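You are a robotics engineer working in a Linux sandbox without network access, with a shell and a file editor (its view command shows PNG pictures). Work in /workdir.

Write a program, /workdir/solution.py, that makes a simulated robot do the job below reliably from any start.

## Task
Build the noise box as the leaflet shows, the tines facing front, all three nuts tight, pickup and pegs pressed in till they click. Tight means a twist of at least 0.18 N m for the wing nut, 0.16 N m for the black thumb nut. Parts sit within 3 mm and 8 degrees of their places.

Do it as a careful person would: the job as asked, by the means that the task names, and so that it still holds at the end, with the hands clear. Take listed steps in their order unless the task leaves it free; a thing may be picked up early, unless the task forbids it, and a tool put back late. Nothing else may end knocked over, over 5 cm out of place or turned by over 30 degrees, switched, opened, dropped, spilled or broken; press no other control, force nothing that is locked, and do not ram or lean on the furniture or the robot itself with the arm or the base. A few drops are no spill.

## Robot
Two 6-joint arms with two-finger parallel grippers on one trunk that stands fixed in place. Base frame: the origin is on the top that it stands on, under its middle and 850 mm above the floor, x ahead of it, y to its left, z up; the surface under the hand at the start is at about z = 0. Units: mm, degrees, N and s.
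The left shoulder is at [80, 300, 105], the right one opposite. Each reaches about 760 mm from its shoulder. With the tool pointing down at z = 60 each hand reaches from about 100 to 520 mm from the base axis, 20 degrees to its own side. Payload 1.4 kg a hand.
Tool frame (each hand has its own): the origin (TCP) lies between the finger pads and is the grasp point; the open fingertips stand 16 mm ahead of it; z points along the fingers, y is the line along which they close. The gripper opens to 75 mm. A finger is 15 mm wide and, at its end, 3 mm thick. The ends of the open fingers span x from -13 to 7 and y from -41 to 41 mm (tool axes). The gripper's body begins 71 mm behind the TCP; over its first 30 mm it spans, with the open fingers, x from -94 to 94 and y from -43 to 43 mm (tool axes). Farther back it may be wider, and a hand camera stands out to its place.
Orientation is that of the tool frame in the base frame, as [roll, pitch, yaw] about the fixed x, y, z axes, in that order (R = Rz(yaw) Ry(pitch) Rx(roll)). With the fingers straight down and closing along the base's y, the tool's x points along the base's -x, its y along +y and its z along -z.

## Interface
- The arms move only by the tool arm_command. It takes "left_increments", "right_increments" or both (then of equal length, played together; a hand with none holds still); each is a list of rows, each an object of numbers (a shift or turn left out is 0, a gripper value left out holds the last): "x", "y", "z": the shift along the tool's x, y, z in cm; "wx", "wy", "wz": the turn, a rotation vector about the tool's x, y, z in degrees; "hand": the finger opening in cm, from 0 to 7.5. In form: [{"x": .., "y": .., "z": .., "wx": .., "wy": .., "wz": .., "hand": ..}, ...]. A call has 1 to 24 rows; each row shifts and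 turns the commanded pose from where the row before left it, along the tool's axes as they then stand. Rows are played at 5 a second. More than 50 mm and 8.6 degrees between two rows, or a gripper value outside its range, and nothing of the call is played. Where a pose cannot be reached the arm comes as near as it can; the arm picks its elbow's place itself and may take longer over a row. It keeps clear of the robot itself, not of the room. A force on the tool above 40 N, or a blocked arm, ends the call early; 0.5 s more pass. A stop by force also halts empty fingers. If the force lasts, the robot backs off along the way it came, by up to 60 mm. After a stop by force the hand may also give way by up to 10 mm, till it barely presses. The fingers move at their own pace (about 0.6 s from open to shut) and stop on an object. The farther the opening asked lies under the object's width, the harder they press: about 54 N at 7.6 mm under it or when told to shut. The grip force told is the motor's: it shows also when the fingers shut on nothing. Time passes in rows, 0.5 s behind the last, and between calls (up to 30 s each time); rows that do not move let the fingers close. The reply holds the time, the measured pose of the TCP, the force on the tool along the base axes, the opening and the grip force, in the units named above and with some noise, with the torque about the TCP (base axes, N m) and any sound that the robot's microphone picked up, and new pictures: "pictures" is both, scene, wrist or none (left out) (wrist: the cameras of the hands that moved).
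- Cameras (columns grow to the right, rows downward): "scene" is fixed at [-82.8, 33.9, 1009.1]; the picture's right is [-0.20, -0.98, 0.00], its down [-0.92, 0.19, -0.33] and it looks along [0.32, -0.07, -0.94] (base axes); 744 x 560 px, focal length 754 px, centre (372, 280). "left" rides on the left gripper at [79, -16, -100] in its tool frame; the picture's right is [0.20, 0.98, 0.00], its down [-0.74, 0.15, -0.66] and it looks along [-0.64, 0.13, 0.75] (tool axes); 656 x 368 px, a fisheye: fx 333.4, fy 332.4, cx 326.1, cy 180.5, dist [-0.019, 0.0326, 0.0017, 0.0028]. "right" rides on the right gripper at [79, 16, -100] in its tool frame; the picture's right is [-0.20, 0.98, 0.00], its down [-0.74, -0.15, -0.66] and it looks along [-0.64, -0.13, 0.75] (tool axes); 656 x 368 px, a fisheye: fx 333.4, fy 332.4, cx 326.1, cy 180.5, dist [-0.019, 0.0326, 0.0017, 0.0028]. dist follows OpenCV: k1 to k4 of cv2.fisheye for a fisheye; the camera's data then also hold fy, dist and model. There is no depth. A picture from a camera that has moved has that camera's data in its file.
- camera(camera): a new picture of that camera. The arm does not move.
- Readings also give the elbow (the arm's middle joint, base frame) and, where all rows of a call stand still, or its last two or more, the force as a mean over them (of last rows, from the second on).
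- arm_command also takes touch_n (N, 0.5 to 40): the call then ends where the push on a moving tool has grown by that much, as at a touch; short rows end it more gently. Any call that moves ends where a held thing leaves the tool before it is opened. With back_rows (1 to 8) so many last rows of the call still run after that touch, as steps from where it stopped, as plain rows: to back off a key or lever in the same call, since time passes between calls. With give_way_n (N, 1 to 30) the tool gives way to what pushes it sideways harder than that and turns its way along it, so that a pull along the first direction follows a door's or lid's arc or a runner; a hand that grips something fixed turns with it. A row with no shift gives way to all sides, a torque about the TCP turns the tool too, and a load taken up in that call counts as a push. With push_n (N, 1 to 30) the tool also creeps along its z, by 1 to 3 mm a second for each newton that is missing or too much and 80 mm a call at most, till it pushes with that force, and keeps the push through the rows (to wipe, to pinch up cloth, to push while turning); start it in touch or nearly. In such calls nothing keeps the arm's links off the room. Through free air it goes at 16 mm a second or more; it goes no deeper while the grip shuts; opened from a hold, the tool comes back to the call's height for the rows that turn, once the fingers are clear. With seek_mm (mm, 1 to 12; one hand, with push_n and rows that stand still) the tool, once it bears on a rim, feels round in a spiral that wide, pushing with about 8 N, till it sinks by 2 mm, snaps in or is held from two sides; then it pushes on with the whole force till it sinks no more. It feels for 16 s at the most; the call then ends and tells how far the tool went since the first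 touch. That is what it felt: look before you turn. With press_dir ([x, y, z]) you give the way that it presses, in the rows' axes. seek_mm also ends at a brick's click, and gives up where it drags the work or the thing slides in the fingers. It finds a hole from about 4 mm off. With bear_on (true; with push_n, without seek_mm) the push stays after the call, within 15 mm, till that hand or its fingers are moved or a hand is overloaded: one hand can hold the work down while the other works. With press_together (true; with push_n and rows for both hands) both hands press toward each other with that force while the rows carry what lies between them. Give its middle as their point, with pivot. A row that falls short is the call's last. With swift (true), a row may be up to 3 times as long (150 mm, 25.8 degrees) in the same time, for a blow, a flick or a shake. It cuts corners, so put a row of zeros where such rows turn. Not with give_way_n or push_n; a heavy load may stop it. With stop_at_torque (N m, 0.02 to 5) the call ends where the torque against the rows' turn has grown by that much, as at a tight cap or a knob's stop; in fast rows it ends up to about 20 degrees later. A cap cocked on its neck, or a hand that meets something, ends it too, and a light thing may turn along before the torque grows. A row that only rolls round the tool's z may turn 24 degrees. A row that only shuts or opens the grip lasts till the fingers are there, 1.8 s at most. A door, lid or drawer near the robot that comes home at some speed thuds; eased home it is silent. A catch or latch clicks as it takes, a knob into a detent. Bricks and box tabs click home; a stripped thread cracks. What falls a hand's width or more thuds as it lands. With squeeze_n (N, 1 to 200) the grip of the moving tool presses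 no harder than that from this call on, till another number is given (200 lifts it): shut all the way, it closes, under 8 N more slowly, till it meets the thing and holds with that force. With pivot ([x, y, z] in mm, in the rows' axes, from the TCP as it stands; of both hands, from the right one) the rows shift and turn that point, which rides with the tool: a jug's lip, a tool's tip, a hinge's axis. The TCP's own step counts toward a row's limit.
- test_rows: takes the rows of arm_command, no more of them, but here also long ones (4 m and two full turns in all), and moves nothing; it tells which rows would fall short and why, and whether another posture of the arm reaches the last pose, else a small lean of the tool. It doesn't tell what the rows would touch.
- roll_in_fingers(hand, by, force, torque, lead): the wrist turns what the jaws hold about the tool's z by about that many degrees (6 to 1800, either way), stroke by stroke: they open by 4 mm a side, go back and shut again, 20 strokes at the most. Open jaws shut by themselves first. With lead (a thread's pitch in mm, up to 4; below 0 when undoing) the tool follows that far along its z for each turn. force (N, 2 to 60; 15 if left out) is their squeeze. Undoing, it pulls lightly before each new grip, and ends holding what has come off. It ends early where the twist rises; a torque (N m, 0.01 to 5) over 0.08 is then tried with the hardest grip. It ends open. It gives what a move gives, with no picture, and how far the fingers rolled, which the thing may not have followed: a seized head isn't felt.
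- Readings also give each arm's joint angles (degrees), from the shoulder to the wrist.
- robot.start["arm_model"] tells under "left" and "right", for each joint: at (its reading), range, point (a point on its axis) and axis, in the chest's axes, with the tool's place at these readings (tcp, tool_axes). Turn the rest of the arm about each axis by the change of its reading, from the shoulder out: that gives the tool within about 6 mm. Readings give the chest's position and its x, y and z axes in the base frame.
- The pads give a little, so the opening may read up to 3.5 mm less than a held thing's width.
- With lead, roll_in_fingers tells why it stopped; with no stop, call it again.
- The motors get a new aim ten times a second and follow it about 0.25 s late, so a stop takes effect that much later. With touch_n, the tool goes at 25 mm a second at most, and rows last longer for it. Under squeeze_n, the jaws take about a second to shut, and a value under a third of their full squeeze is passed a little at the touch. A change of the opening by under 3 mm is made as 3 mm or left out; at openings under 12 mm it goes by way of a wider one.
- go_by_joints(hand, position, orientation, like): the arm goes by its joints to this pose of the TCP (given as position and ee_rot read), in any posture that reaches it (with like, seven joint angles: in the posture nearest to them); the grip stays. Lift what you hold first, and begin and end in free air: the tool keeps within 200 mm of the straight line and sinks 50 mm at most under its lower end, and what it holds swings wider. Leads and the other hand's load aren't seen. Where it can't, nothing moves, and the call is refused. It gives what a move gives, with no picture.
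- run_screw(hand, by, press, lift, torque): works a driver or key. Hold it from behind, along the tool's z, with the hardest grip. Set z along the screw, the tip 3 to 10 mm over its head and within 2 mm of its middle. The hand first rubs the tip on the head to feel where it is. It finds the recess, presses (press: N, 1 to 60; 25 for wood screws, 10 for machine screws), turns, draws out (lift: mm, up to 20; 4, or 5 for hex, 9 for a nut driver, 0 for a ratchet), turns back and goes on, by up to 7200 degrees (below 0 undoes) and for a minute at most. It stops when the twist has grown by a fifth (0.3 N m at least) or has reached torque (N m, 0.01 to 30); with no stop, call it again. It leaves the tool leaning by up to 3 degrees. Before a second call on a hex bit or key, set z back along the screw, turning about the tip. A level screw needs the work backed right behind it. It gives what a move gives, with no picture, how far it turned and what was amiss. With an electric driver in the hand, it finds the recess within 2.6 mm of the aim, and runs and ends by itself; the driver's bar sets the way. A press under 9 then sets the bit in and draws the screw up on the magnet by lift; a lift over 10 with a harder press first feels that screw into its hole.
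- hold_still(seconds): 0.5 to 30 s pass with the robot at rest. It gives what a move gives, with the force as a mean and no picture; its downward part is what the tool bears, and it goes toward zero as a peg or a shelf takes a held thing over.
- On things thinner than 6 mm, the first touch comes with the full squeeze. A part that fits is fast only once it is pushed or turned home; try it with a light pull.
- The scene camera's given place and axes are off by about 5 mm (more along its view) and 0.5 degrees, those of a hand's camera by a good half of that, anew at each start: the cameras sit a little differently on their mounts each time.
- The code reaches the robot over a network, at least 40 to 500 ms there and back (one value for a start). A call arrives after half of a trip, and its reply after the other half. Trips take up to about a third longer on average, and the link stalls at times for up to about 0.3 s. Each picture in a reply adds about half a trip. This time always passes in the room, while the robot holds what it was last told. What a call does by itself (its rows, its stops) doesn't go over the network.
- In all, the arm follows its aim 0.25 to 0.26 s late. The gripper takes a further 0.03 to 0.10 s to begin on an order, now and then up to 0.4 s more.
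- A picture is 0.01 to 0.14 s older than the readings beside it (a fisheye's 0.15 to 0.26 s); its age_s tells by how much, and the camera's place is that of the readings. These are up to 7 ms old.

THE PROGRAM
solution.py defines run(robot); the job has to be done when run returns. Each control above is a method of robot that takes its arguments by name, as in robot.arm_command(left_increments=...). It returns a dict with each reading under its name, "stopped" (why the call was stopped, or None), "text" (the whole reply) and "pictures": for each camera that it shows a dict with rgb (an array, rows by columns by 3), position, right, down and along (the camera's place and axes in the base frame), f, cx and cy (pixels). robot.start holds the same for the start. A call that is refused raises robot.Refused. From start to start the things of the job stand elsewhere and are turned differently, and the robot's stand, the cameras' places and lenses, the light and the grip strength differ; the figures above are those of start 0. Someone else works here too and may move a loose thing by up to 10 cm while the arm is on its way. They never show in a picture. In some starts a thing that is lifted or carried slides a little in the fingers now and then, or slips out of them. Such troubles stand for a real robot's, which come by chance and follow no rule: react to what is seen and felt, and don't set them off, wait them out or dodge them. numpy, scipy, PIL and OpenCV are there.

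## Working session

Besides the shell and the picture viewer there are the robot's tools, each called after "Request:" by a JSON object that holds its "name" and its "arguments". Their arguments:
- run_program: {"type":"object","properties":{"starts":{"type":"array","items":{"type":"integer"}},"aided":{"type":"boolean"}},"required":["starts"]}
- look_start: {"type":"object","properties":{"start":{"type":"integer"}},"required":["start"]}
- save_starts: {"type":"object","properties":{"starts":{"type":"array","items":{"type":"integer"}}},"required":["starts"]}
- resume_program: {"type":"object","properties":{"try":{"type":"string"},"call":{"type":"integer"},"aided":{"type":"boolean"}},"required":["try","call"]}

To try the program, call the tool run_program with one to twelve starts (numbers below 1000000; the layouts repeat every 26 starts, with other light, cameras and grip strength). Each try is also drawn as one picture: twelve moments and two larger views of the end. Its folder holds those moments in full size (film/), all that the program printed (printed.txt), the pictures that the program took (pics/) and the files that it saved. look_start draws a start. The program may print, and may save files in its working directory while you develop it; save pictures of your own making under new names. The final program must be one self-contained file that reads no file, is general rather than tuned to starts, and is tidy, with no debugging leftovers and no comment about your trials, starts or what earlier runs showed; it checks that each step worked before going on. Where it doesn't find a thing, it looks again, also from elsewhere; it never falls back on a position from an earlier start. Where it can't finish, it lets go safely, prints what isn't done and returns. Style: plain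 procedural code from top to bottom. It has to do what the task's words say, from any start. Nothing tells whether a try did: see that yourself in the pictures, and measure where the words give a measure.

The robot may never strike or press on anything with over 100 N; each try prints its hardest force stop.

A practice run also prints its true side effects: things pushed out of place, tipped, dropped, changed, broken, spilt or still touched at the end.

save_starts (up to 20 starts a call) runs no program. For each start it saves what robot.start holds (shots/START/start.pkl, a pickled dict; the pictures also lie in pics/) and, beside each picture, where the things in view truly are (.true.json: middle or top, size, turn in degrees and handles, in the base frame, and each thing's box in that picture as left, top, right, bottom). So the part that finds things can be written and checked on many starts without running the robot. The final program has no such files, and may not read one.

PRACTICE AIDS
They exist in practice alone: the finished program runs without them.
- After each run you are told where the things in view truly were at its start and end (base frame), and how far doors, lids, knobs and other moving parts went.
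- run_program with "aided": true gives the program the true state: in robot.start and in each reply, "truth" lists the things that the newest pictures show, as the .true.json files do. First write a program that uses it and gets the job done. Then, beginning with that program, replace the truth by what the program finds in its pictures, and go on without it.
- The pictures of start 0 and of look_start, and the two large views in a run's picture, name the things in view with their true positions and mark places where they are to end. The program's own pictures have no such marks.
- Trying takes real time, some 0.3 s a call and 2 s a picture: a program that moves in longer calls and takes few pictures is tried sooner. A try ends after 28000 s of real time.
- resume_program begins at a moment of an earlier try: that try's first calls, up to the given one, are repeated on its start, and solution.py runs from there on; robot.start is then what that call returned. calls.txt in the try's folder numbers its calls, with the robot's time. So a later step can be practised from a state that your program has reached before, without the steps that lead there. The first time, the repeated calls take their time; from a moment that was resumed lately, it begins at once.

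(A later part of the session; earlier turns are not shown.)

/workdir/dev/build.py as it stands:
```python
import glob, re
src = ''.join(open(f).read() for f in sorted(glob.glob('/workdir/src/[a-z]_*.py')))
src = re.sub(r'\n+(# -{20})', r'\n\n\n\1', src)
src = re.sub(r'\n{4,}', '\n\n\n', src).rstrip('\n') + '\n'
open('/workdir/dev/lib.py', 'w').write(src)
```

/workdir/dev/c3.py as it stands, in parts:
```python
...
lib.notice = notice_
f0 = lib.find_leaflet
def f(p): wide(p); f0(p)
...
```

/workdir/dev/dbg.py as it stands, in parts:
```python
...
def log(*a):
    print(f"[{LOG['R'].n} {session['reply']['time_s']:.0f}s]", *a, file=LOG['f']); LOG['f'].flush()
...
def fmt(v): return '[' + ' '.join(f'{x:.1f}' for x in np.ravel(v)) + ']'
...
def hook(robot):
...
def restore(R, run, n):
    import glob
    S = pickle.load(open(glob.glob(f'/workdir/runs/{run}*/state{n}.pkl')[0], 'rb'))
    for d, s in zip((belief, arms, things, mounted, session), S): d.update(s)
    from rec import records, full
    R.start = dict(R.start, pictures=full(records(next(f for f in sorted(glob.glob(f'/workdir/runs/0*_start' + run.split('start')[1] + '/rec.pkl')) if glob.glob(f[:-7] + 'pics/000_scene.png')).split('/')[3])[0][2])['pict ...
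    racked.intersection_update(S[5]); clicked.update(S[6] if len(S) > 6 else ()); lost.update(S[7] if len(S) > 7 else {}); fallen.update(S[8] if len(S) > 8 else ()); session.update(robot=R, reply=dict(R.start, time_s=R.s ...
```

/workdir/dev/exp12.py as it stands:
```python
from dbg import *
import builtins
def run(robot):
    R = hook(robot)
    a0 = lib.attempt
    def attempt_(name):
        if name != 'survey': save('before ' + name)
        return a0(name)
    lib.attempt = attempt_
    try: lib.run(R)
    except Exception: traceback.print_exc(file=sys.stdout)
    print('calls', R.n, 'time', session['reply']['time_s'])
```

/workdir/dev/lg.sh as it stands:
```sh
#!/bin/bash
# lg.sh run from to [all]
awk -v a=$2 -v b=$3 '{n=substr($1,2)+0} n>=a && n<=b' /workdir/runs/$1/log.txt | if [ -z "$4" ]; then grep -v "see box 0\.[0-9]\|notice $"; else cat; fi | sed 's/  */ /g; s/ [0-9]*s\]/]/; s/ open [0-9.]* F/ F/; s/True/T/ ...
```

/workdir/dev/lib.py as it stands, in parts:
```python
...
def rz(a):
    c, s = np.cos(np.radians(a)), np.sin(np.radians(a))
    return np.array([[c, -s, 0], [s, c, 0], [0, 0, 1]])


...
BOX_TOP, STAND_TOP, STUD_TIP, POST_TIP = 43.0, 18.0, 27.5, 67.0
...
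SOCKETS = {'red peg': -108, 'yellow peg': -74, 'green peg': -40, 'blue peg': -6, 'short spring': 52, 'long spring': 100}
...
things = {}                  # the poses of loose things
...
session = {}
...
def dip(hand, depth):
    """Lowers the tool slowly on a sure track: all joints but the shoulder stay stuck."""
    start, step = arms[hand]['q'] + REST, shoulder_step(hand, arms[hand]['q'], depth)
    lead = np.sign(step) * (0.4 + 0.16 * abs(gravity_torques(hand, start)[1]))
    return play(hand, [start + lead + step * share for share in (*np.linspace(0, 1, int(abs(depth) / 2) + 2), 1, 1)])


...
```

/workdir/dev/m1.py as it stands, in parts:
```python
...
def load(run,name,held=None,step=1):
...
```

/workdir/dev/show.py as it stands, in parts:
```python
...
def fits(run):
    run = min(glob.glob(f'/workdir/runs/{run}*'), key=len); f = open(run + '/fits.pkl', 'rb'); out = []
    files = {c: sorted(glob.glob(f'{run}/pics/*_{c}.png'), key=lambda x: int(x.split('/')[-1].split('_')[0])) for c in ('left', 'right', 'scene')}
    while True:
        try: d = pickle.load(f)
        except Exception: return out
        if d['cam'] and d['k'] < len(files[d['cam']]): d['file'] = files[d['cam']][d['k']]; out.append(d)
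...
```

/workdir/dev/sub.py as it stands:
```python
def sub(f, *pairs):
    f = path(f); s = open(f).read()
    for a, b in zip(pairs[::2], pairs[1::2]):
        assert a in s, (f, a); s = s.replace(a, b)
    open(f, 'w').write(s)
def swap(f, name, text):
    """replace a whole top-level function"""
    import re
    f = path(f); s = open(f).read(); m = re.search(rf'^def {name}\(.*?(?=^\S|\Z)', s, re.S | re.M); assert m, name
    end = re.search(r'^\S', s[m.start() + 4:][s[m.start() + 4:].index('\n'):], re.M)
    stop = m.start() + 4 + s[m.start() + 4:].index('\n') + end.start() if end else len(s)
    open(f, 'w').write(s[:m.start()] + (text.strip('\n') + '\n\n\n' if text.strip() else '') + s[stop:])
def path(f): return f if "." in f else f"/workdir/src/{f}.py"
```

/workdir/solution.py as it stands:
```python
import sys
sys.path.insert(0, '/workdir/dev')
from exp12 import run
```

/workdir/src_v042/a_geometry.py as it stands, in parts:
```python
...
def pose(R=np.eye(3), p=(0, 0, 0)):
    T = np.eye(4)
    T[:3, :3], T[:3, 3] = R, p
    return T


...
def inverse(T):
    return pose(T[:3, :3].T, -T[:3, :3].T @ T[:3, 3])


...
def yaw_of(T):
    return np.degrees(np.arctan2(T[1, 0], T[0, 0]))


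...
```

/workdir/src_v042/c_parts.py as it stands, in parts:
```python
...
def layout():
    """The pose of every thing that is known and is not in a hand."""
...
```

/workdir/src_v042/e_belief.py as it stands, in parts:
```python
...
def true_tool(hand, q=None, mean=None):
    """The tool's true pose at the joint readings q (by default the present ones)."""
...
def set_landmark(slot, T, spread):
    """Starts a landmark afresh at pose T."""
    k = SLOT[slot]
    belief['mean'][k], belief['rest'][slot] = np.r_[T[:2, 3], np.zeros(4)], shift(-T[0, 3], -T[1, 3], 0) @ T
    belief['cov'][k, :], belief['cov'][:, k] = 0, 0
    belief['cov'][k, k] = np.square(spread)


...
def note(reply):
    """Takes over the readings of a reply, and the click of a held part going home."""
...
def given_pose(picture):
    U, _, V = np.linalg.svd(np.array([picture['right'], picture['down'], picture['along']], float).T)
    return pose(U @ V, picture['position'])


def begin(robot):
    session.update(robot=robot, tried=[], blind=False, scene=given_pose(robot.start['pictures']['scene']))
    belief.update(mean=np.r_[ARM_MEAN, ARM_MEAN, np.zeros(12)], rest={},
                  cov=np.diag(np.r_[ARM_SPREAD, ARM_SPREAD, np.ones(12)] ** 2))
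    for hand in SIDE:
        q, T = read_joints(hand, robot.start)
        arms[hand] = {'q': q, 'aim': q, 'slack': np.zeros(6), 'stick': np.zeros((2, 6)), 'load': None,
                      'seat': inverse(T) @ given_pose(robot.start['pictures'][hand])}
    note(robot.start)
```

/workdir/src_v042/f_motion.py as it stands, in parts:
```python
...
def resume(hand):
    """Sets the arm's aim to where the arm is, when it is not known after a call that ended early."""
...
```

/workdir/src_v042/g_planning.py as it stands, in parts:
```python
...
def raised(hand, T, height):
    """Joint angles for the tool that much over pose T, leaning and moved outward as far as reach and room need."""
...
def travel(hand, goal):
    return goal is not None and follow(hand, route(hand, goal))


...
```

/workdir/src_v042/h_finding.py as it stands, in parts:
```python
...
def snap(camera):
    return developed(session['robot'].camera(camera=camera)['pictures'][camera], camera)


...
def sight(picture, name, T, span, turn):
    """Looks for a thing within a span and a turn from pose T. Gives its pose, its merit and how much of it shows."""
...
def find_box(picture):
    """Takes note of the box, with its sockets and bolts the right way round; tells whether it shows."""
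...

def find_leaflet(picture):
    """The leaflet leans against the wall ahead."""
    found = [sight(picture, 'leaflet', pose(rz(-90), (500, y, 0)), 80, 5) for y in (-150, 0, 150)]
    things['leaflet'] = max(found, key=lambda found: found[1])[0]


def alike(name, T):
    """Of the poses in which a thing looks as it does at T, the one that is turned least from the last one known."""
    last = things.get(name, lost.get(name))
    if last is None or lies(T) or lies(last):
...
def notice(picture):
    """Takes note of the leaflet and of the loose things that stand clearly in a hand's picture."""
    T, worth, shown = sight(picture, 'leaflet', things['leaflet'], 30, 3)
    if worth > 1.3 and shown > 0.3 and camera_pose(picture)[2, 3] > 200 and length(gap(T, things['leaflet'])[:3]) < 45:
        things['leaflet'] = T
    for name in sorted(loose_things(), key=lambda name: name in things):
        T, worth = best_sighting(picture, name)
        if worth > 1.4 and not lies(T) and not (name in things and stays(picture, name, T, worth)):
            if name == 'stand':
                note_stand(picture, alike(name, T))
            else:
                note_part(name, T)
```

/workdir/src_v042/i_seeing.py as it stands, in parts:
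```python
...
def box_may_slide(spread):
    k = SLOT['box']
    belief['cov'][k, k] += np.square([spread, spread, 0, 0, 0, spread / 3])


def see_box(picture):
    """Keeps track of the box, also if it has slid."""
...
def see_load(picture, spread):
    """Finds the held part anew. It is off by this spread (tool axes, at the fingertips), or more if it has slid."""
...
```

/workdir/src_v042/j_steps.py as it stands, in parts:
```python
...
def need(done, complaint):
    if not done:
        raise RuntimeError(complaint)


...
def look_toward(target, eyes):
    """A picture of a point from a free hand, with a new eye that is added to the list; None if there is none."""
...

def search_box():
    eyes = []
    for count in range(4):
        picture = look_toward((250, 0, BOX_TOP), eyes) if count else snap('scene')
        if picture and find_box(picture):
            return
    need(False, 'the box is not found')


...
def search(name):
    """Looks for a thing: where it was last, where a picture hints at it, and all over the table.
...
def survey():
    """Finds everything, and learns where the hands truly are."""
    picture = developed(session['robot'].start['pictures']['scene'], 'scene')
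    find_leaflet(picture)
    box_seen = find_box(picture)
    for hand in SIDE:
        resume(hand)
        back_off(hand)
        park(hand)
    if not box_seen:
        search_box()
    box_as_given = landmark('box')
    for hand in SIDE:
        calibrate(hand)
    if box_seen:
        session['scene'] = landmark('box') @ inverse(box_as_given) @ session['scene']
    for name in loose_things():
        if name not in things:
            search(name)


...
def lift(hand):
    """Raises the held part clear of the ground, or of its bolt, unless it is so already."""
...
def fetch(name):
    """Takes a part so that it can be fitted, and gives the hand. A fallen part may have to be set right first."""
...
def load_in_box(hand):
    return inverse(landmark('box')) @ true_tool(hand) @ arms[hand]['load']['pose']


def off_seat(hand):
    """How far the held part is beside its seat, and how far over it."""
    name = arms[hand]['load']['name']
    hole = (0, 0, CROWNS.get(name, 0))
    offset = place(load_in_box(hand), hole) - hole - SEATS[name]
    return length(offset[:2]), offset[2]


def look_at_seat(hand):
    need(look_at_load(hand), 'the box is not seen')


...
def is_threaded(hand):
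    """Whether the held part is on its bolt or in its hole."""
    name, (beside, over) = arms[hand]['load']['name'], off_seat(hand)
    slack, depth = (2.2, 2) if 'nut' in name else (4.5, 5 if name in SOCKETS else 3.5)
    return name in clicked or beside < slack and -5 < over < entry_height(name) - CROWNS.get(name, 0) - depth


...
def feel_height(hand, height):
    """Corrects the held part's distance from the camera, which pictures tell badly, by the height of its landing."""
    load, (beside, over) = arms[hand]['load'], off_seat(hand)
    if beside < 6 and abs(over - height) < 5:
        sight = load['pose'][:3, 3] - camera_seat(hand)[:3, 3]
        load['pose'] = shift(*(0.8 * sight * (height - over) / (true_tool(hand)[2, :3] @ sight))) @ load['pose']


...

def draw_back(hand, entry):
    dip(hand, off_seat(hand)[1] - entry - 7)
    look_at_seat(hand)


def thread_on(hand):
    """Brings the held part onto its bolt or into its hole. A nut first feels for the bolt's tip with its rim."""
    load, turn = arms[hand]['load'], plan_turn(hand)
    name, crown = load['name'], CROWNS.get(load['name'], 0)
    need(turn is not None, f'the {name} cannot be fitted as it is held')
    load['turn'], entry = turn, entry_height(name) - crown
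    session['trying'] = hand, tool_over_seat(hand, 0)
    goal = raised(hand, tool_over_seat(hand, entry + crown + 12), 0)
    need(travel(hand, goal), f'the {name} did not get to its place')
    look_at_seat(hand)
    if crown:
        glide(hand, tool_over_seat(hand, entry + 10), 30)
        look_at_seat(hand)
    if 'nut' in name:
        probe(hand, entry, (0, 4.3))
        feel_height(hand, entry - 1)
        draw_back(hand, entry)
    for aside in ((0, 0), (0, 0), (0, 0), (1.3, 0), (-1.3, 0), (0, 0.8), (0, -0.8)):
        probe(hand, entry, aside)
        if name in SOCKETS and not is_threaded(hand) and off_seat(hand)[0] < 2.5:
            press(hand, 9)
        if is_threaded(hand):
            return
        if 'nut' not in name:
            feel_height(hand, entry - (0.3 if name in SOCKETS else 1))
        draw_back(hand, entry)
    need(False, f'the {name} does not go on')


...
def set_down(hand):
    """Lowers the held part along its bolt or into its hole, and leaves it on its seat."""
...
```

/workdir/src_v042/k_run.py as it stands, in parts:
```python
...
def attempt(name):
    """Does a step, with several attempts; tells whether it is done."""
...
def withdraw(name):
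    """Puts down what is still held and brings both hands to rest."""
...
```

```bash
cd /workdir; python3 - <<'E'
import glob,cv2,numpy as np,json
ims=[]
for n in (991,996,1005,1007,1009,1011,1020,1039,1096,1098,1305,1367):
    im=cv2.imread(f'runs/042_start1031/pics/{n}_left.png')[60:330,190:470]
    im=cv2.resize(im,None,fx=1.3,fy=1.3,interpolation=cv2.INTER_CUBIC); cv2.putText(im,str(n),(5,20),0,0.7,(0,0,255),2); ims.append(im)
cv2.imwrite('v/a.png',np.vstack([np.hstack(ims[i:i+4]) for i in (0,4,8)]))
E
bash dev/lg.sh 043_start1031 845 900 | cut -c1-140
```

```text
[845] see box 1.0 0.96/1.96 233 [0.6 0.1 0.2 0.1 0 0.1]
[845] load T 0.88/1.64 102 [0.1 0.1 0 0.1 0 0] rel [0.4 0.4 3.8 -0.7 -0.3 0] like 0.81 0.81 F [0.4 -0.4 1.8]
[846] bear 12 T [-0.3 0.2 -3.5 0.4 -0.6 0] F [0.6 0.3 1.3]
[847] see box 1.0 0.96/1.96 236 [0.2 -0.2 0 0.1 0 0.1]
[847] load T 0.89/1.68 103 [0.1 0.1 0 0.1 0 0] rel [0.3 0.5 3.5 -0.6 -0.3 -0.1] like 0.81 0.81 F [0.6 0.3 1.3]
[848] SOUND heard: snap F [-0.7 1.2 -1.4] [0.6 0.6 -0.5]
[848] bear 20 T [-0.1 -0.4 0.3 0.1 -0.7 0] F [-0.7 1.2 -1.4]
[849] see box 1.0 0.95/1.95 232 [0.1 0 0 0.1 0 0.1]
[849] load T 0.88/1.74 101 [0.6 0.2 0 0.1 -0.4 0] rel [0.2 0.4 -0.4 -0.6 -0.2 -0.1] like 0.82 0.82 F [-0.7 1.2 -1.4]
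[852] see box 1.0 0.98/1.97 187 [1.6 0.1 -0.2 0 0 0]
[852] mounted blue peg T 0.82/1.75 81 z 0.1 yaw 0
[852] STATE 852 before short spring
[852] PLAN short spring ('left', 'tilt 0')
[855] travel left T [260.7 229.0 112.7]
[856] see short spring 0.6 0.61/1.04 50 [0.3 0.2 0.3 0 0.1 0]
[858] see short spring 0.7 0.71/1.23 70 [0.8 -0.2 -0.1 -0.1 0 0]
[858] settle T 0 [0.2 0.2 0.3 -0.1 -0.3 0.4]
[859] glide T [0.1 -0.2 -0.1 0 0.1 0.1]
[860] see short spring 0.7 0.66/1.22 80 [0.8 0.3 -0.7 0 -0.1 0]
[862] settle T 2 [0.3 0 -0.4 -0.2 -0.5 0.5]
[863] see short spring 0.7 0.69/1.30 86 [0 0.1 -0.6 0.2 -0.1 0]
[865] load T 0.76/1.36 53 [0.4 0.3 0.1 0.3 -1.0 0] rel [-320.4 -81.8 -25.4 0.6 -0.9 50.9] like 0.00 0.00 F [0 -0.2 -0.3]
[866] glide T [-0.5 0.3 1.4 -0.1 -0.2 0.1]
[867] load T 0.74/1.18 55 [0.1 0 0 0 -0.1 0] rel [-320.2 -81.7 -2.9 0.4 -0.8 50.9] like 0.91 0.91 F [0.7 -0.6 -0.4]
[867] turn 285
[869] travel left T [258.9 -89.6 101.4]
[870] see box 1.0 0.95/1.46 415 [-0.3 0.1 -0.1 0 -0.2 0.3]
[870] load T 0.73/1.11 55 [0.1 0 0 0 -0.2 0] rel [2.0 -1.5 20.9 -0.8 -0.1 0.4] like 0.63 0.63 F [0 -0.5 0.5]
[871] settle T 1 [0.1 0.8 -0.8 -1.2 0.2 -1.9]
[872] see box 1.0 0.98/1.51 412 [-0.1 -0.9 -0.2 -0.1 0.1 -0.1]
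[872] load T 0.76/1.16 57 [0 0 0 0 -0.1 0] rel [-0.8 2.1 19.9 -0.1 0.6 1.9] like 0.63 0.63 F [0 -0.6 0.1]
[874] settle T 2 [0.3 0 -0.4 -1.1 0.2 -3.4]
[875] see box 1.0 0.97/1.49 400 [0.4 -0.5 0 0.1 0 -0.1]
[875] load T 0.75/1.10 56 [0 0 0 0 0 0] rel [-0.3 0.4 16.2 -0.5 0.5 3.5] like 0.65 0.65 F [-0.1 -1.1 0.4]
[876] dip 14.2 T
[877] load T 0.79/1.07 59 [0 0 0 0 0 0] rel [0 -0.1 9.0 -1.3 0.2 3.5] like 0.64 0.65 F [-1.6 2.7 4.5]
[878] bear 9 T [0.4 0.8 -3.1 -0.1 0.4 -0.3] F [-0.2 -4.0 2.9]
[879] see box 1.0 0.96/1.43 386 [0.3 0.3 0.4 0.1 -0.1 0]
[879] load T 0.89/1.52 63 [0.1 0 0 0 -0.2 0] rel [0.7 0.4 2.7 -0.1 0.2 0.3] like 0.62 0.62 F [-0.2 -4.0 2.9]
[880] bear 12 T [0.9 0.5 -2.5 -0.1 0.1 -0.3] F [-0.6 -3.9 3.8]
[881] see box 1.0 0.96/1.43 382 [0.1 -0.2 0.2 0 -0.1 0]
[881] load T 0.86/1.48 61 [0.1 0 0 0 -0.1 0] rel [0.8 0.4 2.4 0 0 0.3] like 0.63 0.63 F [-0.6 -3.9 3.8]
[882] SOUND heard: snap F [-0.4 -1.5 1.0] [-0.4 0.1 -0.1]
[882] bear 20 T [0.8 0.2 1.3 -0.1 0 -0.2] F [-0.4 -1.5 1.0]
[883] see box 1.0 0.95/1.45 365 [0 -0.2 0 0 0 0]
[883] load T 0.85/1.46 60 [0.1 0 0 0 -0.1 0] rel [0.8 0.3 -1.3 -0.1 -0.1 0.2] like 0.65 0.65 F [-0.4 -1.5 1.0]
[886] see box 1.0 0.95/1.60 367 [0.6 -0.1 0 0.1 0 -0.1]
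[886] mounted short spring T 0.77/1.30 75 z 0.5 yaw 0
[886] STATE 886 before long spring
[886] PLAN long spring ('left', 'tilt 24')
[890] travel left T [262.0 291.2 139.7]
[891] see long spring 0.7 0.70/1.20 75 [0.4 0 0.8 0 0 0]
[893] see long spring 0.8 0.77/1.43 98 [0.1 0.6 -0.9 0.1 0 0]
[893] settle T 0 [-0.4 -1.0 -1.4 -0.2 0.2 0]
[894] glide T [0.6 -1.4 -0.7 -0.2 0 0]
[895] see long spring 0.8 0.80/1.59 134 [0.7 1.3 -0.9 0.1 0 0]
[899] settle T 4 [0.2 -0.1 -0.6 0.1 -0.5 0]
[900] see long spring 0.8 0.76/1.56 130 [0.5 1.0 -1.0 0.1 0.1 0]
```

View /workdir/v/a.png

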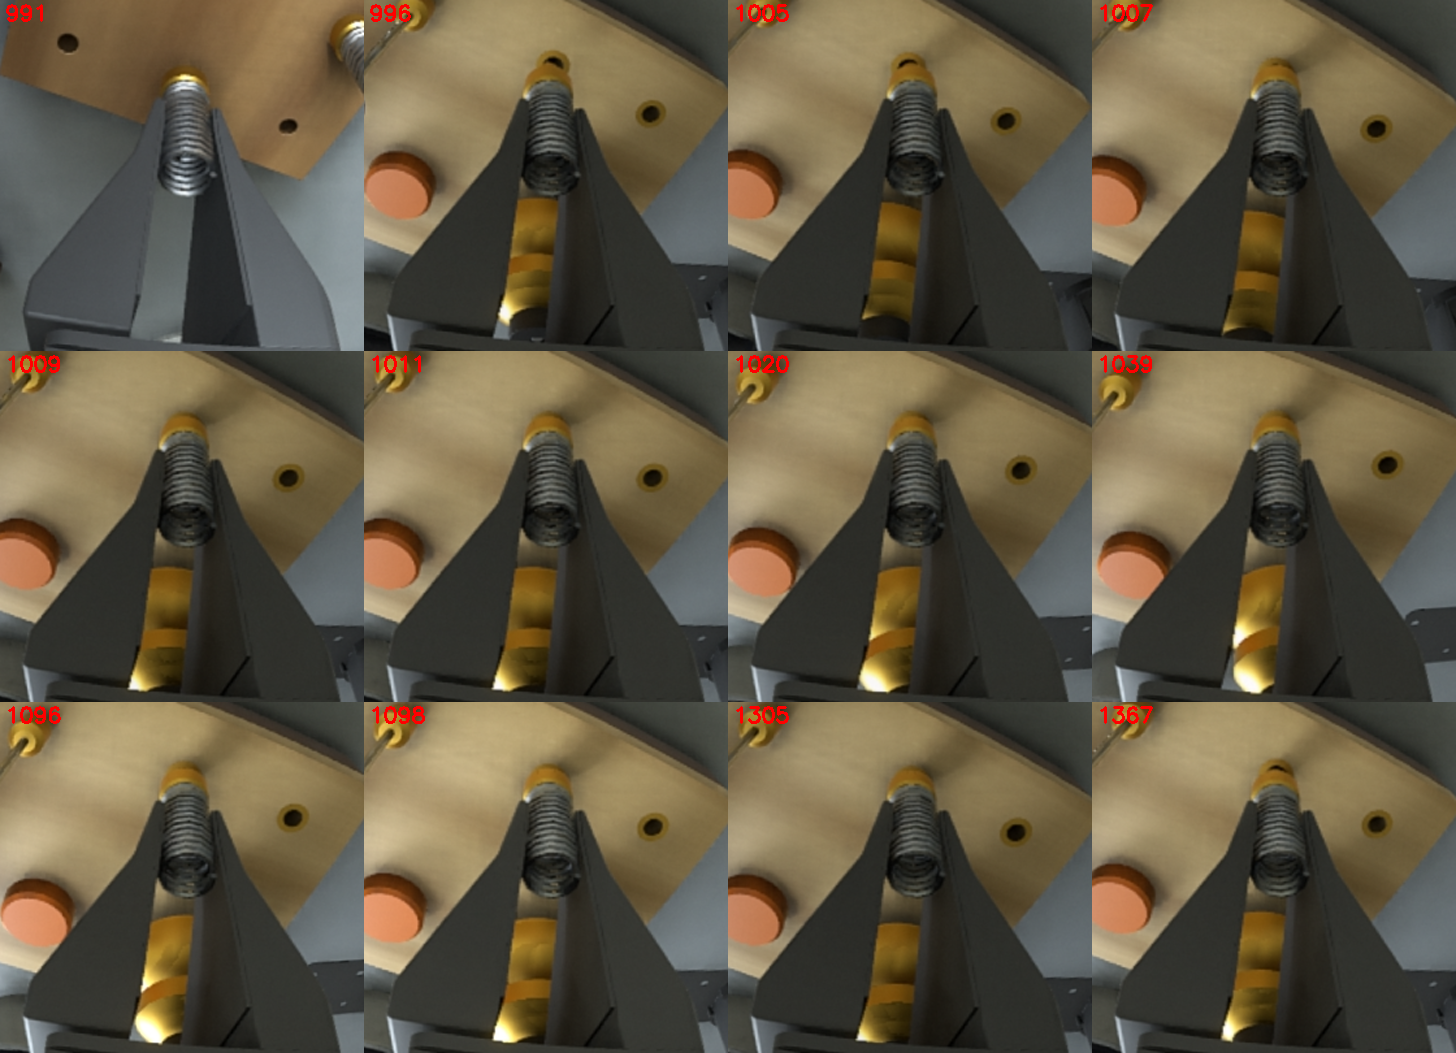

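```bash
cd /workdir; python3 - <<'E'
import glob,re,numpy as np
rows=[]
for f in sorted(glob.glob('runs/03[3-9]*/log.txt')+glob.glob('runs/04*/log.txt')):
    L=open(f).read().split('\n'); name=None; z=None; last=None
    for i,l in enumerate(L):
        m=re.search(r'PLAN (.*?) [(N]',l)
        if m: name=m.group(1)
        m=re.search(r'rel \[(\S+) (\S+) (\S+)',l)
        if m:
            zz=float(m.group(3)); b=np.hypot(float(m.group(1)),float(m.group(2)))
            if last: rows.append((name,last[0],last[1],last[2],zz-last[1],f.split('/')[1],l.split()[0], last[3])); last=None
            z=zz; zraw=zz; bb=b
        m=re.search(r'felt \[(\S+) (\S+)\]',l)
        if m and name and ('peg' in name or 'spring' in name or 'pickup' in name): z=float(m.group(2))
        m=re.search(r' dip (-\S+) True',l)
        if m and name and ('peg' in name or 'spring' in name or 'pickup' in name): last=(-float(m.group(1)),z,zraw,bb)
print(len(rows))
for r in sorted(rows,key=lambda r:r[4]/r[1]): print(r[0],'want %.1f from %.1f (raw %.1f) rose %.1f'%r[1:5],r[5],r[6],'beside %.1f'%r[7]) if r[4]/r[1]<0.62 else None
print(np.percentile([r[4]/r[1] for r in rows],[5,10,25,50,75,95]))
E
```

```text
60
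short spring want 8.1 from 10.9 (raw 10.5) rose 4.3 040_start173 [787 beside 0.1
long spring want 8.0 from 11.0 (raw 10.8) rose 4.3 035_start155 [962 beside 0.4
short spring want 8.1 from 10.9 (raw 10.7) rose 4.4 040_start173 [711 beside 1.1
long spring want 8.0 from 11.0 (raw 10.8) rose 4.7 035_start155 [970 beside 0.4
long spring want 7.8 from 11.2 (raw 11.9) rose 4.6 040_start176 [1201 beside 2.0
long spring want 8.1 from 10.9 (raw 10.7) rose 5.0 039_start172 [1822 beside 0.7
[0.58528549 0.66567576 0.775      0.90106707 1.06363313 1.27764274]
```

```bash
cat > /tmp/e.py <<'E'
from sub import *
swap('h_finding', 'find_leaflet', '''
def find_leaflet(picture):
    """Takes note of the leaflet, which leans against the wall ahead, if it shows better than in any picture before."""
    for y in (-150, 0, 150):
        T, worth, shown = sight(picture, 'leaflet', pose(rz(-90), (500, y, 0)), 80, 5)
        evidence = (worth - 0.5) * min(shown, 0.5)
        if evidence > session['leaflet']:
            things['leaflet'], session['leaflet'] = T, evidence
''')
sub('h_finding', """    T, worth, shown = sight(picture, 'leaflet', things['leaflet'], 30, 3)
""", """    find_leaflet(picture)
    T, worth, shown = sight(picture, 'leaflet', things['leaflet'], 30, 3)
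""")
sub('e_belief', """    session.update(robot=robot, tried=[], blind=False, scene=given_pose(robot.start['pictures']['scene']))
""", """    session.update(robot=robot, tried=[], blind=False, leaflet=-np.inf)
    session['scene'] = given_pose(robot.start['pictures']['scene'])
""")
swap('j_steps', 'search_box', '''
def search_box(with_scene):
    eyes = []
    for count in range(4):
        picture = snap('scene') if with_scene and not count else look_toward((250, 0, BOX_TOP), eyes)
        if picture and find_box(picture):
            return
    need(False, 'the box is not found')
''')
sub('j_steps', '''    """Finds everything, and learns where the hands truly are."""
''', '''    """Finds everything, and learns where the hands truly are. After a failure, only the hands look for the box."""
''', """    box_seen = find_box(picture)
""", """    with_scene = 'box' not in layout()
    box_seen = with_scene and find_box(picture)
""", "        search_box()\n", "        search_box(with_scene)\n",
"""        if 'nut' not in name:
            feel_height(hand, entry - (0.3 if name in SOCKETS else 1))
        draw_back(hand, entry)
""", """        as_seen = load['pose']
        if 'nut' not in name:
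            feel_height(hand, entry - (0.3 if name in SOCKETS else 1))
        if not draw_back(hand, entry) and name in SOCKETS:
            load['pose'] = as_seen
            return
""")
swap('j_steps', 'draw_back', '''
def draw_back(hand, entry):
    """Raises the held part off its entry. False if it hardly follows: then it has gone in a little, and is wedged."""
    rise = entry + 7 - off_seat(hand)[1]
    goal = true_tool(hand)[2, 3] + rise
    dip(hand, -rise)
    came_free = true_tool(hand)[2, 3] > goal - 4.8
    look_at_seat(hand)
    return came_free
''')
E
cd /workdir/dev && PYTHONPATH=.:$PYTHONPATH python3 /tmp/e.py && python3 build.py; cd /workdir; python3 - <<'E'
import glob,json
fs=sorted(glob.glob('runs/042_start1031/pics/*.png'),key=lambda f:int(f.split('/')[-1].split('_')[0]))
calls=[l.split() for l in open('runs/042_start1031/calls.txt') if l.strip() and l.split()[0].isdigit()]
cams=[c for c in calls if c[3]=='camera']
print(len(fs),len(cams))
for i in range(243,262): print(fs[i].split('/')[-1], cams[i-3][:2], json.load(open(fs[i][:-4]+'.json'))['position'])
E
cat dev/exp16.py
```

```text
371 368
996_left.png ['927', '2181.1'] [301.2, -92.9, 220.9]
999_left.png ['930', '2186.1'] [301.0, -91.0, 217.5]
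1003_left.png ['934', '2192.8'] [300.6, -89.9, 214.8]
1005_left.png ['936', '2195.7'] [301.3, -90.5, 214.1]
1007_left.png ['938', '2199.3'] [301.5, -92.2, 206.2]
1009_left.png ['940', '2204.4'] [300.9, -92.7, 205.7]
1011_left.png ['942', '2207.7'] [300.2, -93.0, 207.6]
1020_left.png ['951', '2225.0'] [301.0, -98.1, 207.9]
1030_left.png ['960', '2241.7'] [302.8, -101.4, 207.9]
1039_left.png ['969', '2258.6'] [303.1, -101.9, 207.8]
1048_left.png ['978', '2275.9'] [307.4, -98.2, 212.9]
1057_left.png ['987', '2291.6'] [303.6, -96.1, 211.1]
1066_left.png ['996', '2306.8'] [304.0, -95.9, 210.2]
1075_left.png ['1005', '2324.1'] [304.4, -101.6, 210.5]
1084_left.png ['1014', '2340.7'] [304.9, -101.5, 210.5]
1094_left.png ['1023', '2357.8'] [304.5, -97.3, 210.9]
1096_left.png ['1025', '2361.3'] [304.4, -98.0, 206.2]
1098_left.png ['1027', '2366.3'] [301.8, -92.4, 204.5]
1100_left.png ['1029', '2369.3'] [303.2, -91.0, 206.7]
"""resumes at a fallen part"""
from dbg import *
def resumed(run, n, name, attempts=4):
    def go(robot):
        R = hook(robot); restore(R, run, n); lib.ATTEMPTS = attempts; lib.screw_down = lambda hand, name: lib.back_off(hand)
        for a in arms.values(): a['load'] = None
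        try: ok = lib.attempt(name)
        except Exception: traceback.print_exc(file=sys.stdout); return
        print('==', name, ok, R.n)
    return go
```

```bash
cd /workdir; cat > dev/exp17.py <<'E'
"""resumes with the short spring wedged in its socket"""
from dbg import *
def run(robot):
    R = hook(robot); restore(R, '043_start1031', 852); session['leaflet'] = 1
    f = open('/workdir/runs/043_start1031/fits.pkl', 'rb'); P = None
    while True:
        F = pickle.load(f)
        if F['n'] > 875: break
        if F['name'] == 'short spring' and F['n'] == 875 and P is None: P = F['seat'] @ F['pose']
    name = 'short spring'; origin = things.pop(name); racked.discard(name)
    lib.note(R.hold_still(seconds=0.5)); lib.resume('left')
    arms['left']['load'] = dict(name=name, pose=P, turn=285, share=0.7, origin=origin, fits=True, spots=())
    lib.box_may_slide(2)
    for _ in range(2):
        p = lib.snap('left'); lib.see_box(p); lib.see_load(p, (0.7, 0.3, 0.5, 0.5, 1, 0.5))
    t0, p0, first = lib.travel, lib.probe, {'t': 1, 'p': 1}
    lib.travel = lambda *a: True if first.pop('t', 0) else t0(*a)
    lib.probe = lambda *a: None if first.pop('p', 0) else p0(*a)
    lib.plan_turn = lambda hand: 285
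    d0 = lib.draw_back
    def db(*a):
        r = d0(*a); log('DRAW', r); return r
    lib.draw_back = db
    pr = lib.press
    lib.press = lambda h, f, *a: None if f == 9 and first.setdefault('n', 0) == 0 and not first.update(n=1) else pr(h, f, *a)
    try: lib.thread_on('left'); lib.set_down('left'); print('ok', R.n)
    except Exception: traceback.print_exc(file=sys.stdout)
E
printf "import sys\nsys.path.insert(0, '/workdir/dev')\nfrom exp17 import run\n" > solution.py
```

```text
(no output)
```

Request:
{"name": "resume_program", "arguments": {"try": "042_start1031", "call": 939, "aided": true}}

```text
start 1031: the program ran to its end; ended at 2224 s after 12 calls; force stops 0; side effects: none; picture: runs/045_start1031/film.png
truly, at the start (base frame, mm): noise box body middle [215.0, -33.0, 55.0], turned -108.0 degrees; walnut bridge middle [386.0, -333.0, 5.0], turned -76.0 degrees; tine comb middle [398.0, 61.0, 5.0], turned -97.0 degrees; long black sleeve middle [137.0, -235.0, 15.0], turned -115.0 degrees; large bell middle [217.0, -289.0, 12.0], turned -65.0 degrees; short white sleeve middle [224.0, -211.0, 11.0], turned -98.0 degrees; small bell middle [319.0, -341.0, 10.0], turned -93.0 degrees; wing nut middle [414.0, -38.0, 9.0], turned -46.0 degrees; wing nut middle [388.0, -122.0, 9.0], turned 14.0 degrees; orange pickup middle [387.0, -196.0, 11.0], turned -97.0 degrees; black thumb nut middle [296.0, -228.0, 5.0], turned -99.0 degrees; short spring peg middle [268.0, 231.0, 36.0], turned -54.0 degrees; long spring peg middle [277.0, 293.0, 50.0], turned -54.0 degrees; red tone peg middle [206.0, 240.0, 35.0], turned -54.0 degrees; yellow tone peg middle [303.0, 257.0, 43.0], turned -54.0 degrees; green tone peg middle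 [232.0, 205.0, 51.0], turned -54.0 degrees
truly, at the end (base frame, mm): noise box body middle [213.0, -33.0, 55.0], turned -108.0 degrees; walnut bridge middle [223.0, 35.0, 48.0], turned 72.0 degrees; tine comb middle [200.0, 44.0, 57.0], turned -108.0 degrees; large bell middle [160.0, -106.0, 64.0], turned -5.0 degrees; small bell middle [160.0, -106.0, 91.0], turned -49.0 degrees; wing nut middle [232.0, 64.0, 70.0], turned -82.0 degrees; wing nut middle [214.0, 7.0, 70.0], turned 96.0 degrees; orange pickup middle [181.0, -37.0, 44.0], turned -52.0 degrees; black thumb nut middle [160.0, -106.0, 106.0], turned -86.0 degrees; short spring peg middle [248.0, -99.0, 61.0], turned 179.0 degrees; long spring peg middle [277.0, 292.0, 50.0], turned -53.0 degrees; red tone peg middle [298.0, 53.0, 60.0], turned -136.0 degrees; yellow tone peg middle [288.0, 21.0, 68.0], turned -164.0 degrees; green tone peg middle [277.0, -11.0, 76.0], turned -119.0 degrees; blue tone peg middle [267.0, -44.0, 84.0], turned -75.0 degrees; noise box leaflet middle [558.0, -42.0, 133.0], turned -89.0 degrees
ok 12
```

```bash
cd /workdir; ls -d runs/04[3-9]*; cut -c1-170 runs/045_start1031/log.txt; diff <(cat src_v042/[a-z]_*.py) <(cat src/[a-z]_*.py)
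```

```text
runs/043_start1021
runs/043_start1031
runs/045_start1031
[3 2207s]   see box 0.9 0.88/1.34 451 [-0.9 0.2 -0.2 0.1 -0.1 0.1]
[3 2207s]   load True 0.76/1.18 54 [-0.0 0.1 0.3 0.1 -0.0 -0.0]  rel [0.8 0.4 4.0 0.0 4.3 -14.3] like 0.00 0.00 open 14.8 F [-0.7 2.7 -1.1]
[4 2207s]   see box 0.9 0.94/1.41 454 [0.1 -0.0 -0.2 -0.0 -0.0 -0.0]
[4 2207s]   load True 0.78/1.23 56 [-0.0 -0.0 0.2 0.1 -0.1 -0.0]  rel [0.7 0.4 4.3 0.1 4.2 -14.3] like 0.00 0.00 open 14.8 F [-0.7 2.7 -1.1]
[5 2207s]   see box 0.9 0.94/1.41 452 [0.1 -0.0 -0.1 -0.0 -0.0 -0.0]
[5 2207s]   load True 0.78/1.22 56 [0.0 0.0 0.0 0.0 -0.0 -0.0]  rel [0.7 0.4 4.3 0.1 4.2 -14.4] like 0.00 0.00 open 14.8 F [-0.7 2.7 -1.1]
[6 2214s]  bear 12 True [2.5 1.1 -2.2 -0.1 0.7 1.2] F [-1.0 2.3 -1.2]
[7 2214s]   see box 0.9 0.94/1.41 387 [0.7 -1.2 -0.2 -0.1 -0.1 -0.1]
[7 2214s]   load True 0.78/1.35 56 [-0.1 -0.0 0.0 -0.0 0.1 0.0]  rel [1.0 0.6 2.4 -0.1 0.8 -1.1] like 0.00 0.00 open 14.8 F [-1.0 2.3 -1.2]
[8 2218s] SOUND heard: snap F [-0.6 1.5 -1.1] [0.3 0.1 0.1]
[8 2218s]  bear 20 True [1.0 -0.1 1.6 -0.3 0.2 0.7] F [-0.6 1.5 -1.1]
[9 2218s]   see box 0.9 0.94/1.44 362 [-0.4 -0.5 0.3 -0.1 0.2 -0.0]
[9 2218s]   load True 0.80/1.44 57 [0.2 0.0 0.0 0.0 -0.2 -0.0]  rel [0.8 0.5 -1.6 -0.3 0.0 -0.7] like 0.00 0.00 open 14.8 F [-0.6 1.5 -1.1]
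[12 2224s]   see box 1.0 0.97/1.55 369 [0.8 0.3 -0.1 0.1 0.0 -0.1]
[12 2224s]   mounted short spring True 0.76/1.28 75 z 0.4 yaw -0
676c676,677
<     session.update(robot=robot, tried=[], blind=False, scene=given_pose(robot.start['pictures']['scene']))
---
>     session.update(robot=robot, tried=[], blind=False, leaflet=-np.inf)
>     session['scene'] = given_pose(robot.start['pictures']['scene'])
1480,1482c1481,1486
<     """The leaflet leans against the wall ahead."""
<     found = [sight(picture, 'leaflet', pose(rz(-90), (500, y, 0)), 80, 5) for y in (-150, 0, 150)]
<     things['leaflet'] = max(found, key=lambda found: found[1])[0]
---
>     """Takes note of the leaflet, which leans against the wall ahead, if it shows better than in any picture before."""
>     for y in (-150, 0, 150):
>         T, worth, shown = sight(picture, 'leaflet', pose(rz(-90), (500, y, 0)), 80, 5)
>         evidence = (worth - 0.5) * min(shown, 0.5)
>         if evidence > session['leaflet']:
>             things['leaflet'], session['leaflet'] = T, evidence
1533a1538
>     find_leaflet(picture)
1742c1747
< def search_box():
---
> def search_box(with_scene):
1745c1750
<         picture = look_toward((250, 0, BOX_TOP), eyes) if count else snap('scene')
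---
>         picture = snap('scene') if with_scene and not count else look_toward((250, 0, BOX_TOP), eyes)
1824c1829
<     """Finds everything, and learns where the hands truly are."""
---
>     """Finds everything, and learns where the hands truly are. After a failure, only the hands look for the box."""
1827c1832,1833
<     box_seen = find_box(picture)
---
>     with_scene = 'box' not in layout()
>     box_seen = with_scene and find_box(picture)
1833c1839
<         search_box()
---
>         search_box(with_scene)
2097c2103,2107
<     dip(hand, off_seat(hand)[1] - entry - 7)
---
>     """Raises the held part off its entry. False if it hardly follows: then it has gone in a little, and is wedged."""
>     rise = entry + 7 - off_seat(hand)[1]
>     goal = true_tool(hand)[2, 3] + rise
>     dip(hand, -rise)
>     came_free = true_tool(hand)[2, 3] > goal - 4.8
2098a2109
>     return came_free
2123a2135
>         as_seen = load['pose']
2126c2138,2140
<         draw_back(hand, entry)
---
>         if not draw_back(hand, entry) and name in SOCKETS:
>             load['pose'] = as_seen
>             return
```

```bash
cd /workdir; python3 - <<'E'
s=open('dev/exp17.py').read()
s=s.replace("    t0, p0, first =", """    L = arms['left']['load']; X = lib.load_in_box('left'); W = pose(rz(yaw_of(X)), X[:3, 3] + (0, 0, 4.5))
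    L['pose'] = L['pose'] @ inverse(X) @ W
    lib.see_load = lambda *a: True
    log('start', fmt(lib.off_seat('left')), lib.is_threaded('left'))
    t0, p0, first =""").replace("lambda hand: 285", "lambda hand: 270")
open('dev/exp17.py','w').write(s)
E
cat solution.py
```

```text
import sys
sys.path.insert(0, '/workdir/dev')
from exp17 import run
```

Request:
{"name": "resume_program", "arguments": {"try": "042_start1031", "call": 939, "aided": true}}

```text
start 1031: the program ran to its end; ended at 2241 s after 20 calls; force stops 0; side effects: none; picture: runs/046_start1031/film.png
truly, at the start (base frame, mm): noise box body middle [215.0, -33.0, 55.0], turned -108.0 degrees; walnut bridge middle [386.0, -333.0, 5.0], turned -76.0 degrees; tine comb middle [398.0, 61.0, 5.0], turned -97.0 degrees; long black sleeve middle [137.0, -235.0, 15.0], turned -115.0 degrees; large bell middle [217.0, -289.0, 12.0], turned -65.0 degrees; short white sleeve middle [224.0, -211.0, 11.0], turned -98.0 degrees; small bell middle [319.0, -341.0, 10.0], turned -93.0 degrees; wing nut middle [414.0, -38.0, 9.0], turned -46.0 degrees; wing nut middle [388.0, -122.0, 9.0], turned 14.0 degrees; orange pickup middle [387.0, -196.0, 11.0], turned -97.0 degrees; black thumb nut middle [296.0, -228.0, 5.0], turned -99.0 degrees; short spring peg middle [268.0, 231.0, 36.0], turned -54.0 degrees; long spring peg middle [277.0, 293.0, 50.0], turned -54.0 degrees; red tone peg middle [206.0, 240.0, 35.0], turned -54.0 degrees; yellow tone peg middle [303.0, 257.0, 43.0], turned -54.0 degrees; green tone peg middle [232.0, 205.0, 51.0], turned -54.0 degrees
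truly, at the end (base frame, mm): noise box body middle [213.0, -33.0, 55.0], turned -108.0 degrees; walnut bridge middle [223.0, 35.0, 48.0], turned 72.0 degrees; tine comb middle [200.0, 44.0, 57.0], turned -108.0 degrees; large bell middle [160.0, -106.0, 64.0], turned -5.0 degrees; small bell middle [160.0, -106.0, 91.0], turned -49.0 degrees; wing nut middle [232.0, 64.0, 70.0], turned -82.0 degrees; wing nut middle [214.0, 7.0, 70.0], turned 96.0 degrees; orange pickup middle [181.0, -37.0, 44.0], turned -52.0 degrees; black thumb nut middle [160.0, -106.0, 106.0], turned -86.0 degrees; short spring peg middle [248.0, -99.0, 61.0], turned 166.0 degrees; long spring peg middle [277.0, 292.0, 50.0], turned -53.0 degrees; red tone peg middle [298.0, 53.0, 60.0], turned -136.0 degrees; yellow tone peg middle [288.0, 21.0, 68.0], turned -164.0 degrees; green tone peg middle [277.0, -11.0, 76.0], turned -119.0 degrees; blue tone peg middle [267.0, -44.0, 84.0], turned -75.0 degrees; noise box leaflet middle [558.0, -42.0, 133.0], turned -89.0 degrees
ok 20
```

```bash
cd /workdir; grep -v "see box" runs/046_start1031/log.txt | cut -c1-150
```

```text
[3 2207s]   load True 0.77/1.23 55 [-0.1 0.2 0.3 0.1 -0.0 -0.0]  rel [0.8 0.5 4.0 0.1 4.3 -14.3] like 0.00 0.00 open 14.8 F [-0.7 2.7 -1.1]
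[4 2207s]   load True 0.75/1.21 54 [-0.1 0.0 0.2 0.1 -0.0 -0.0]  rel [0.7 0.5 4.3 0.1 4.3 -14.4] like 0.00 0.00 open 14.8 F [-0.7 2.7 -1.1]
[4 2207s] start [0.8 8.8] False
[5 2207s]  felt [0.3 11.1]
[6 2211s]  dip -7.9 True
[7 2211s] DRAW False
[8 2216s]  bear 12 True [1.3 0.3 -8.2 0.4 0.2 -0.5] F [0.0 0.5 2.2]
[10 2221s]  bear 20 True [0.8 0.5 -8.3 0.5 0.2 -0.5] F [-1.2 1.3 1.8]
[12 2226s]  bear 26 True [0.6 0.8 -8.1 0.5 0.2 -0.5] F [-1.4 -0.4 3.3]
[14 2231s]  bear 26 True [1.4 1.3 -7.9 0.9 -1.1 0.1] F [0.4 -0.7 3.0]
[16 2236s] SOUND heard: snap F [-1.2 0.7 2.6] [-0.2 -0.3 0.3]
[16 2236s]  bear 26 True [-0.5 0.8 -2.6 -0.0 1.0 -0.3] F [-1.2 0.7 2.6]
[20 2241s]   mounted short spring True 0.67/1.18 62 z 0.3 yaw 0
```

```bash
cd /workdir; cat > dev/exp18.py <<'E'
"""short runs: far scene camera, survey retry, last resort"""
from dbg import *
def run(robot):
    R = hook(robot); p = robot.start['pictures']['scene']['position']; far = p[1] > 2000
    if not far:
        f0, first = lib.find_box, [1]
        def wrong(picture):
            if first and picture['camera'] == 'scene':
                first.pop(); lib.set_landmark('box', pose(rz(-40), (330, 90, 43)), (9, 9, 0.01, 0.01, 0.01, 1.5)); return True
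            return f0(picture)
        lib.find_box = wrong
    lib.begin(R)
    print('survey', lib.attempt('survey'), R.n, fmt(things['leaflet'][:2, 3]), round(yaw_of(things['leaflet'])), round(session['leaflet'], 2))
    if far:
        print('bridge', lib.attempt('bridge'), 'comb', lib.attempt('comb'))
    else:
        hand = lib.fetch('bridge'); lib.lift(hand); lib.travel(hand, lib.raised(hand, true_tool(hand), 80))
        lib.set_aside = lambda hand: lib.need(False, 'forced')
        lib.withdraw('bridge'); print('load', arms[hand]['load'], 'parked', np.abs(arms[hand]['q'] - PARKED).max() < 5)
E
printf "import sys\nsys.path.insert(0, '/workdir/dev')\nfrom exp18 import run\n" > solution.py
```

```text
(no output)
```

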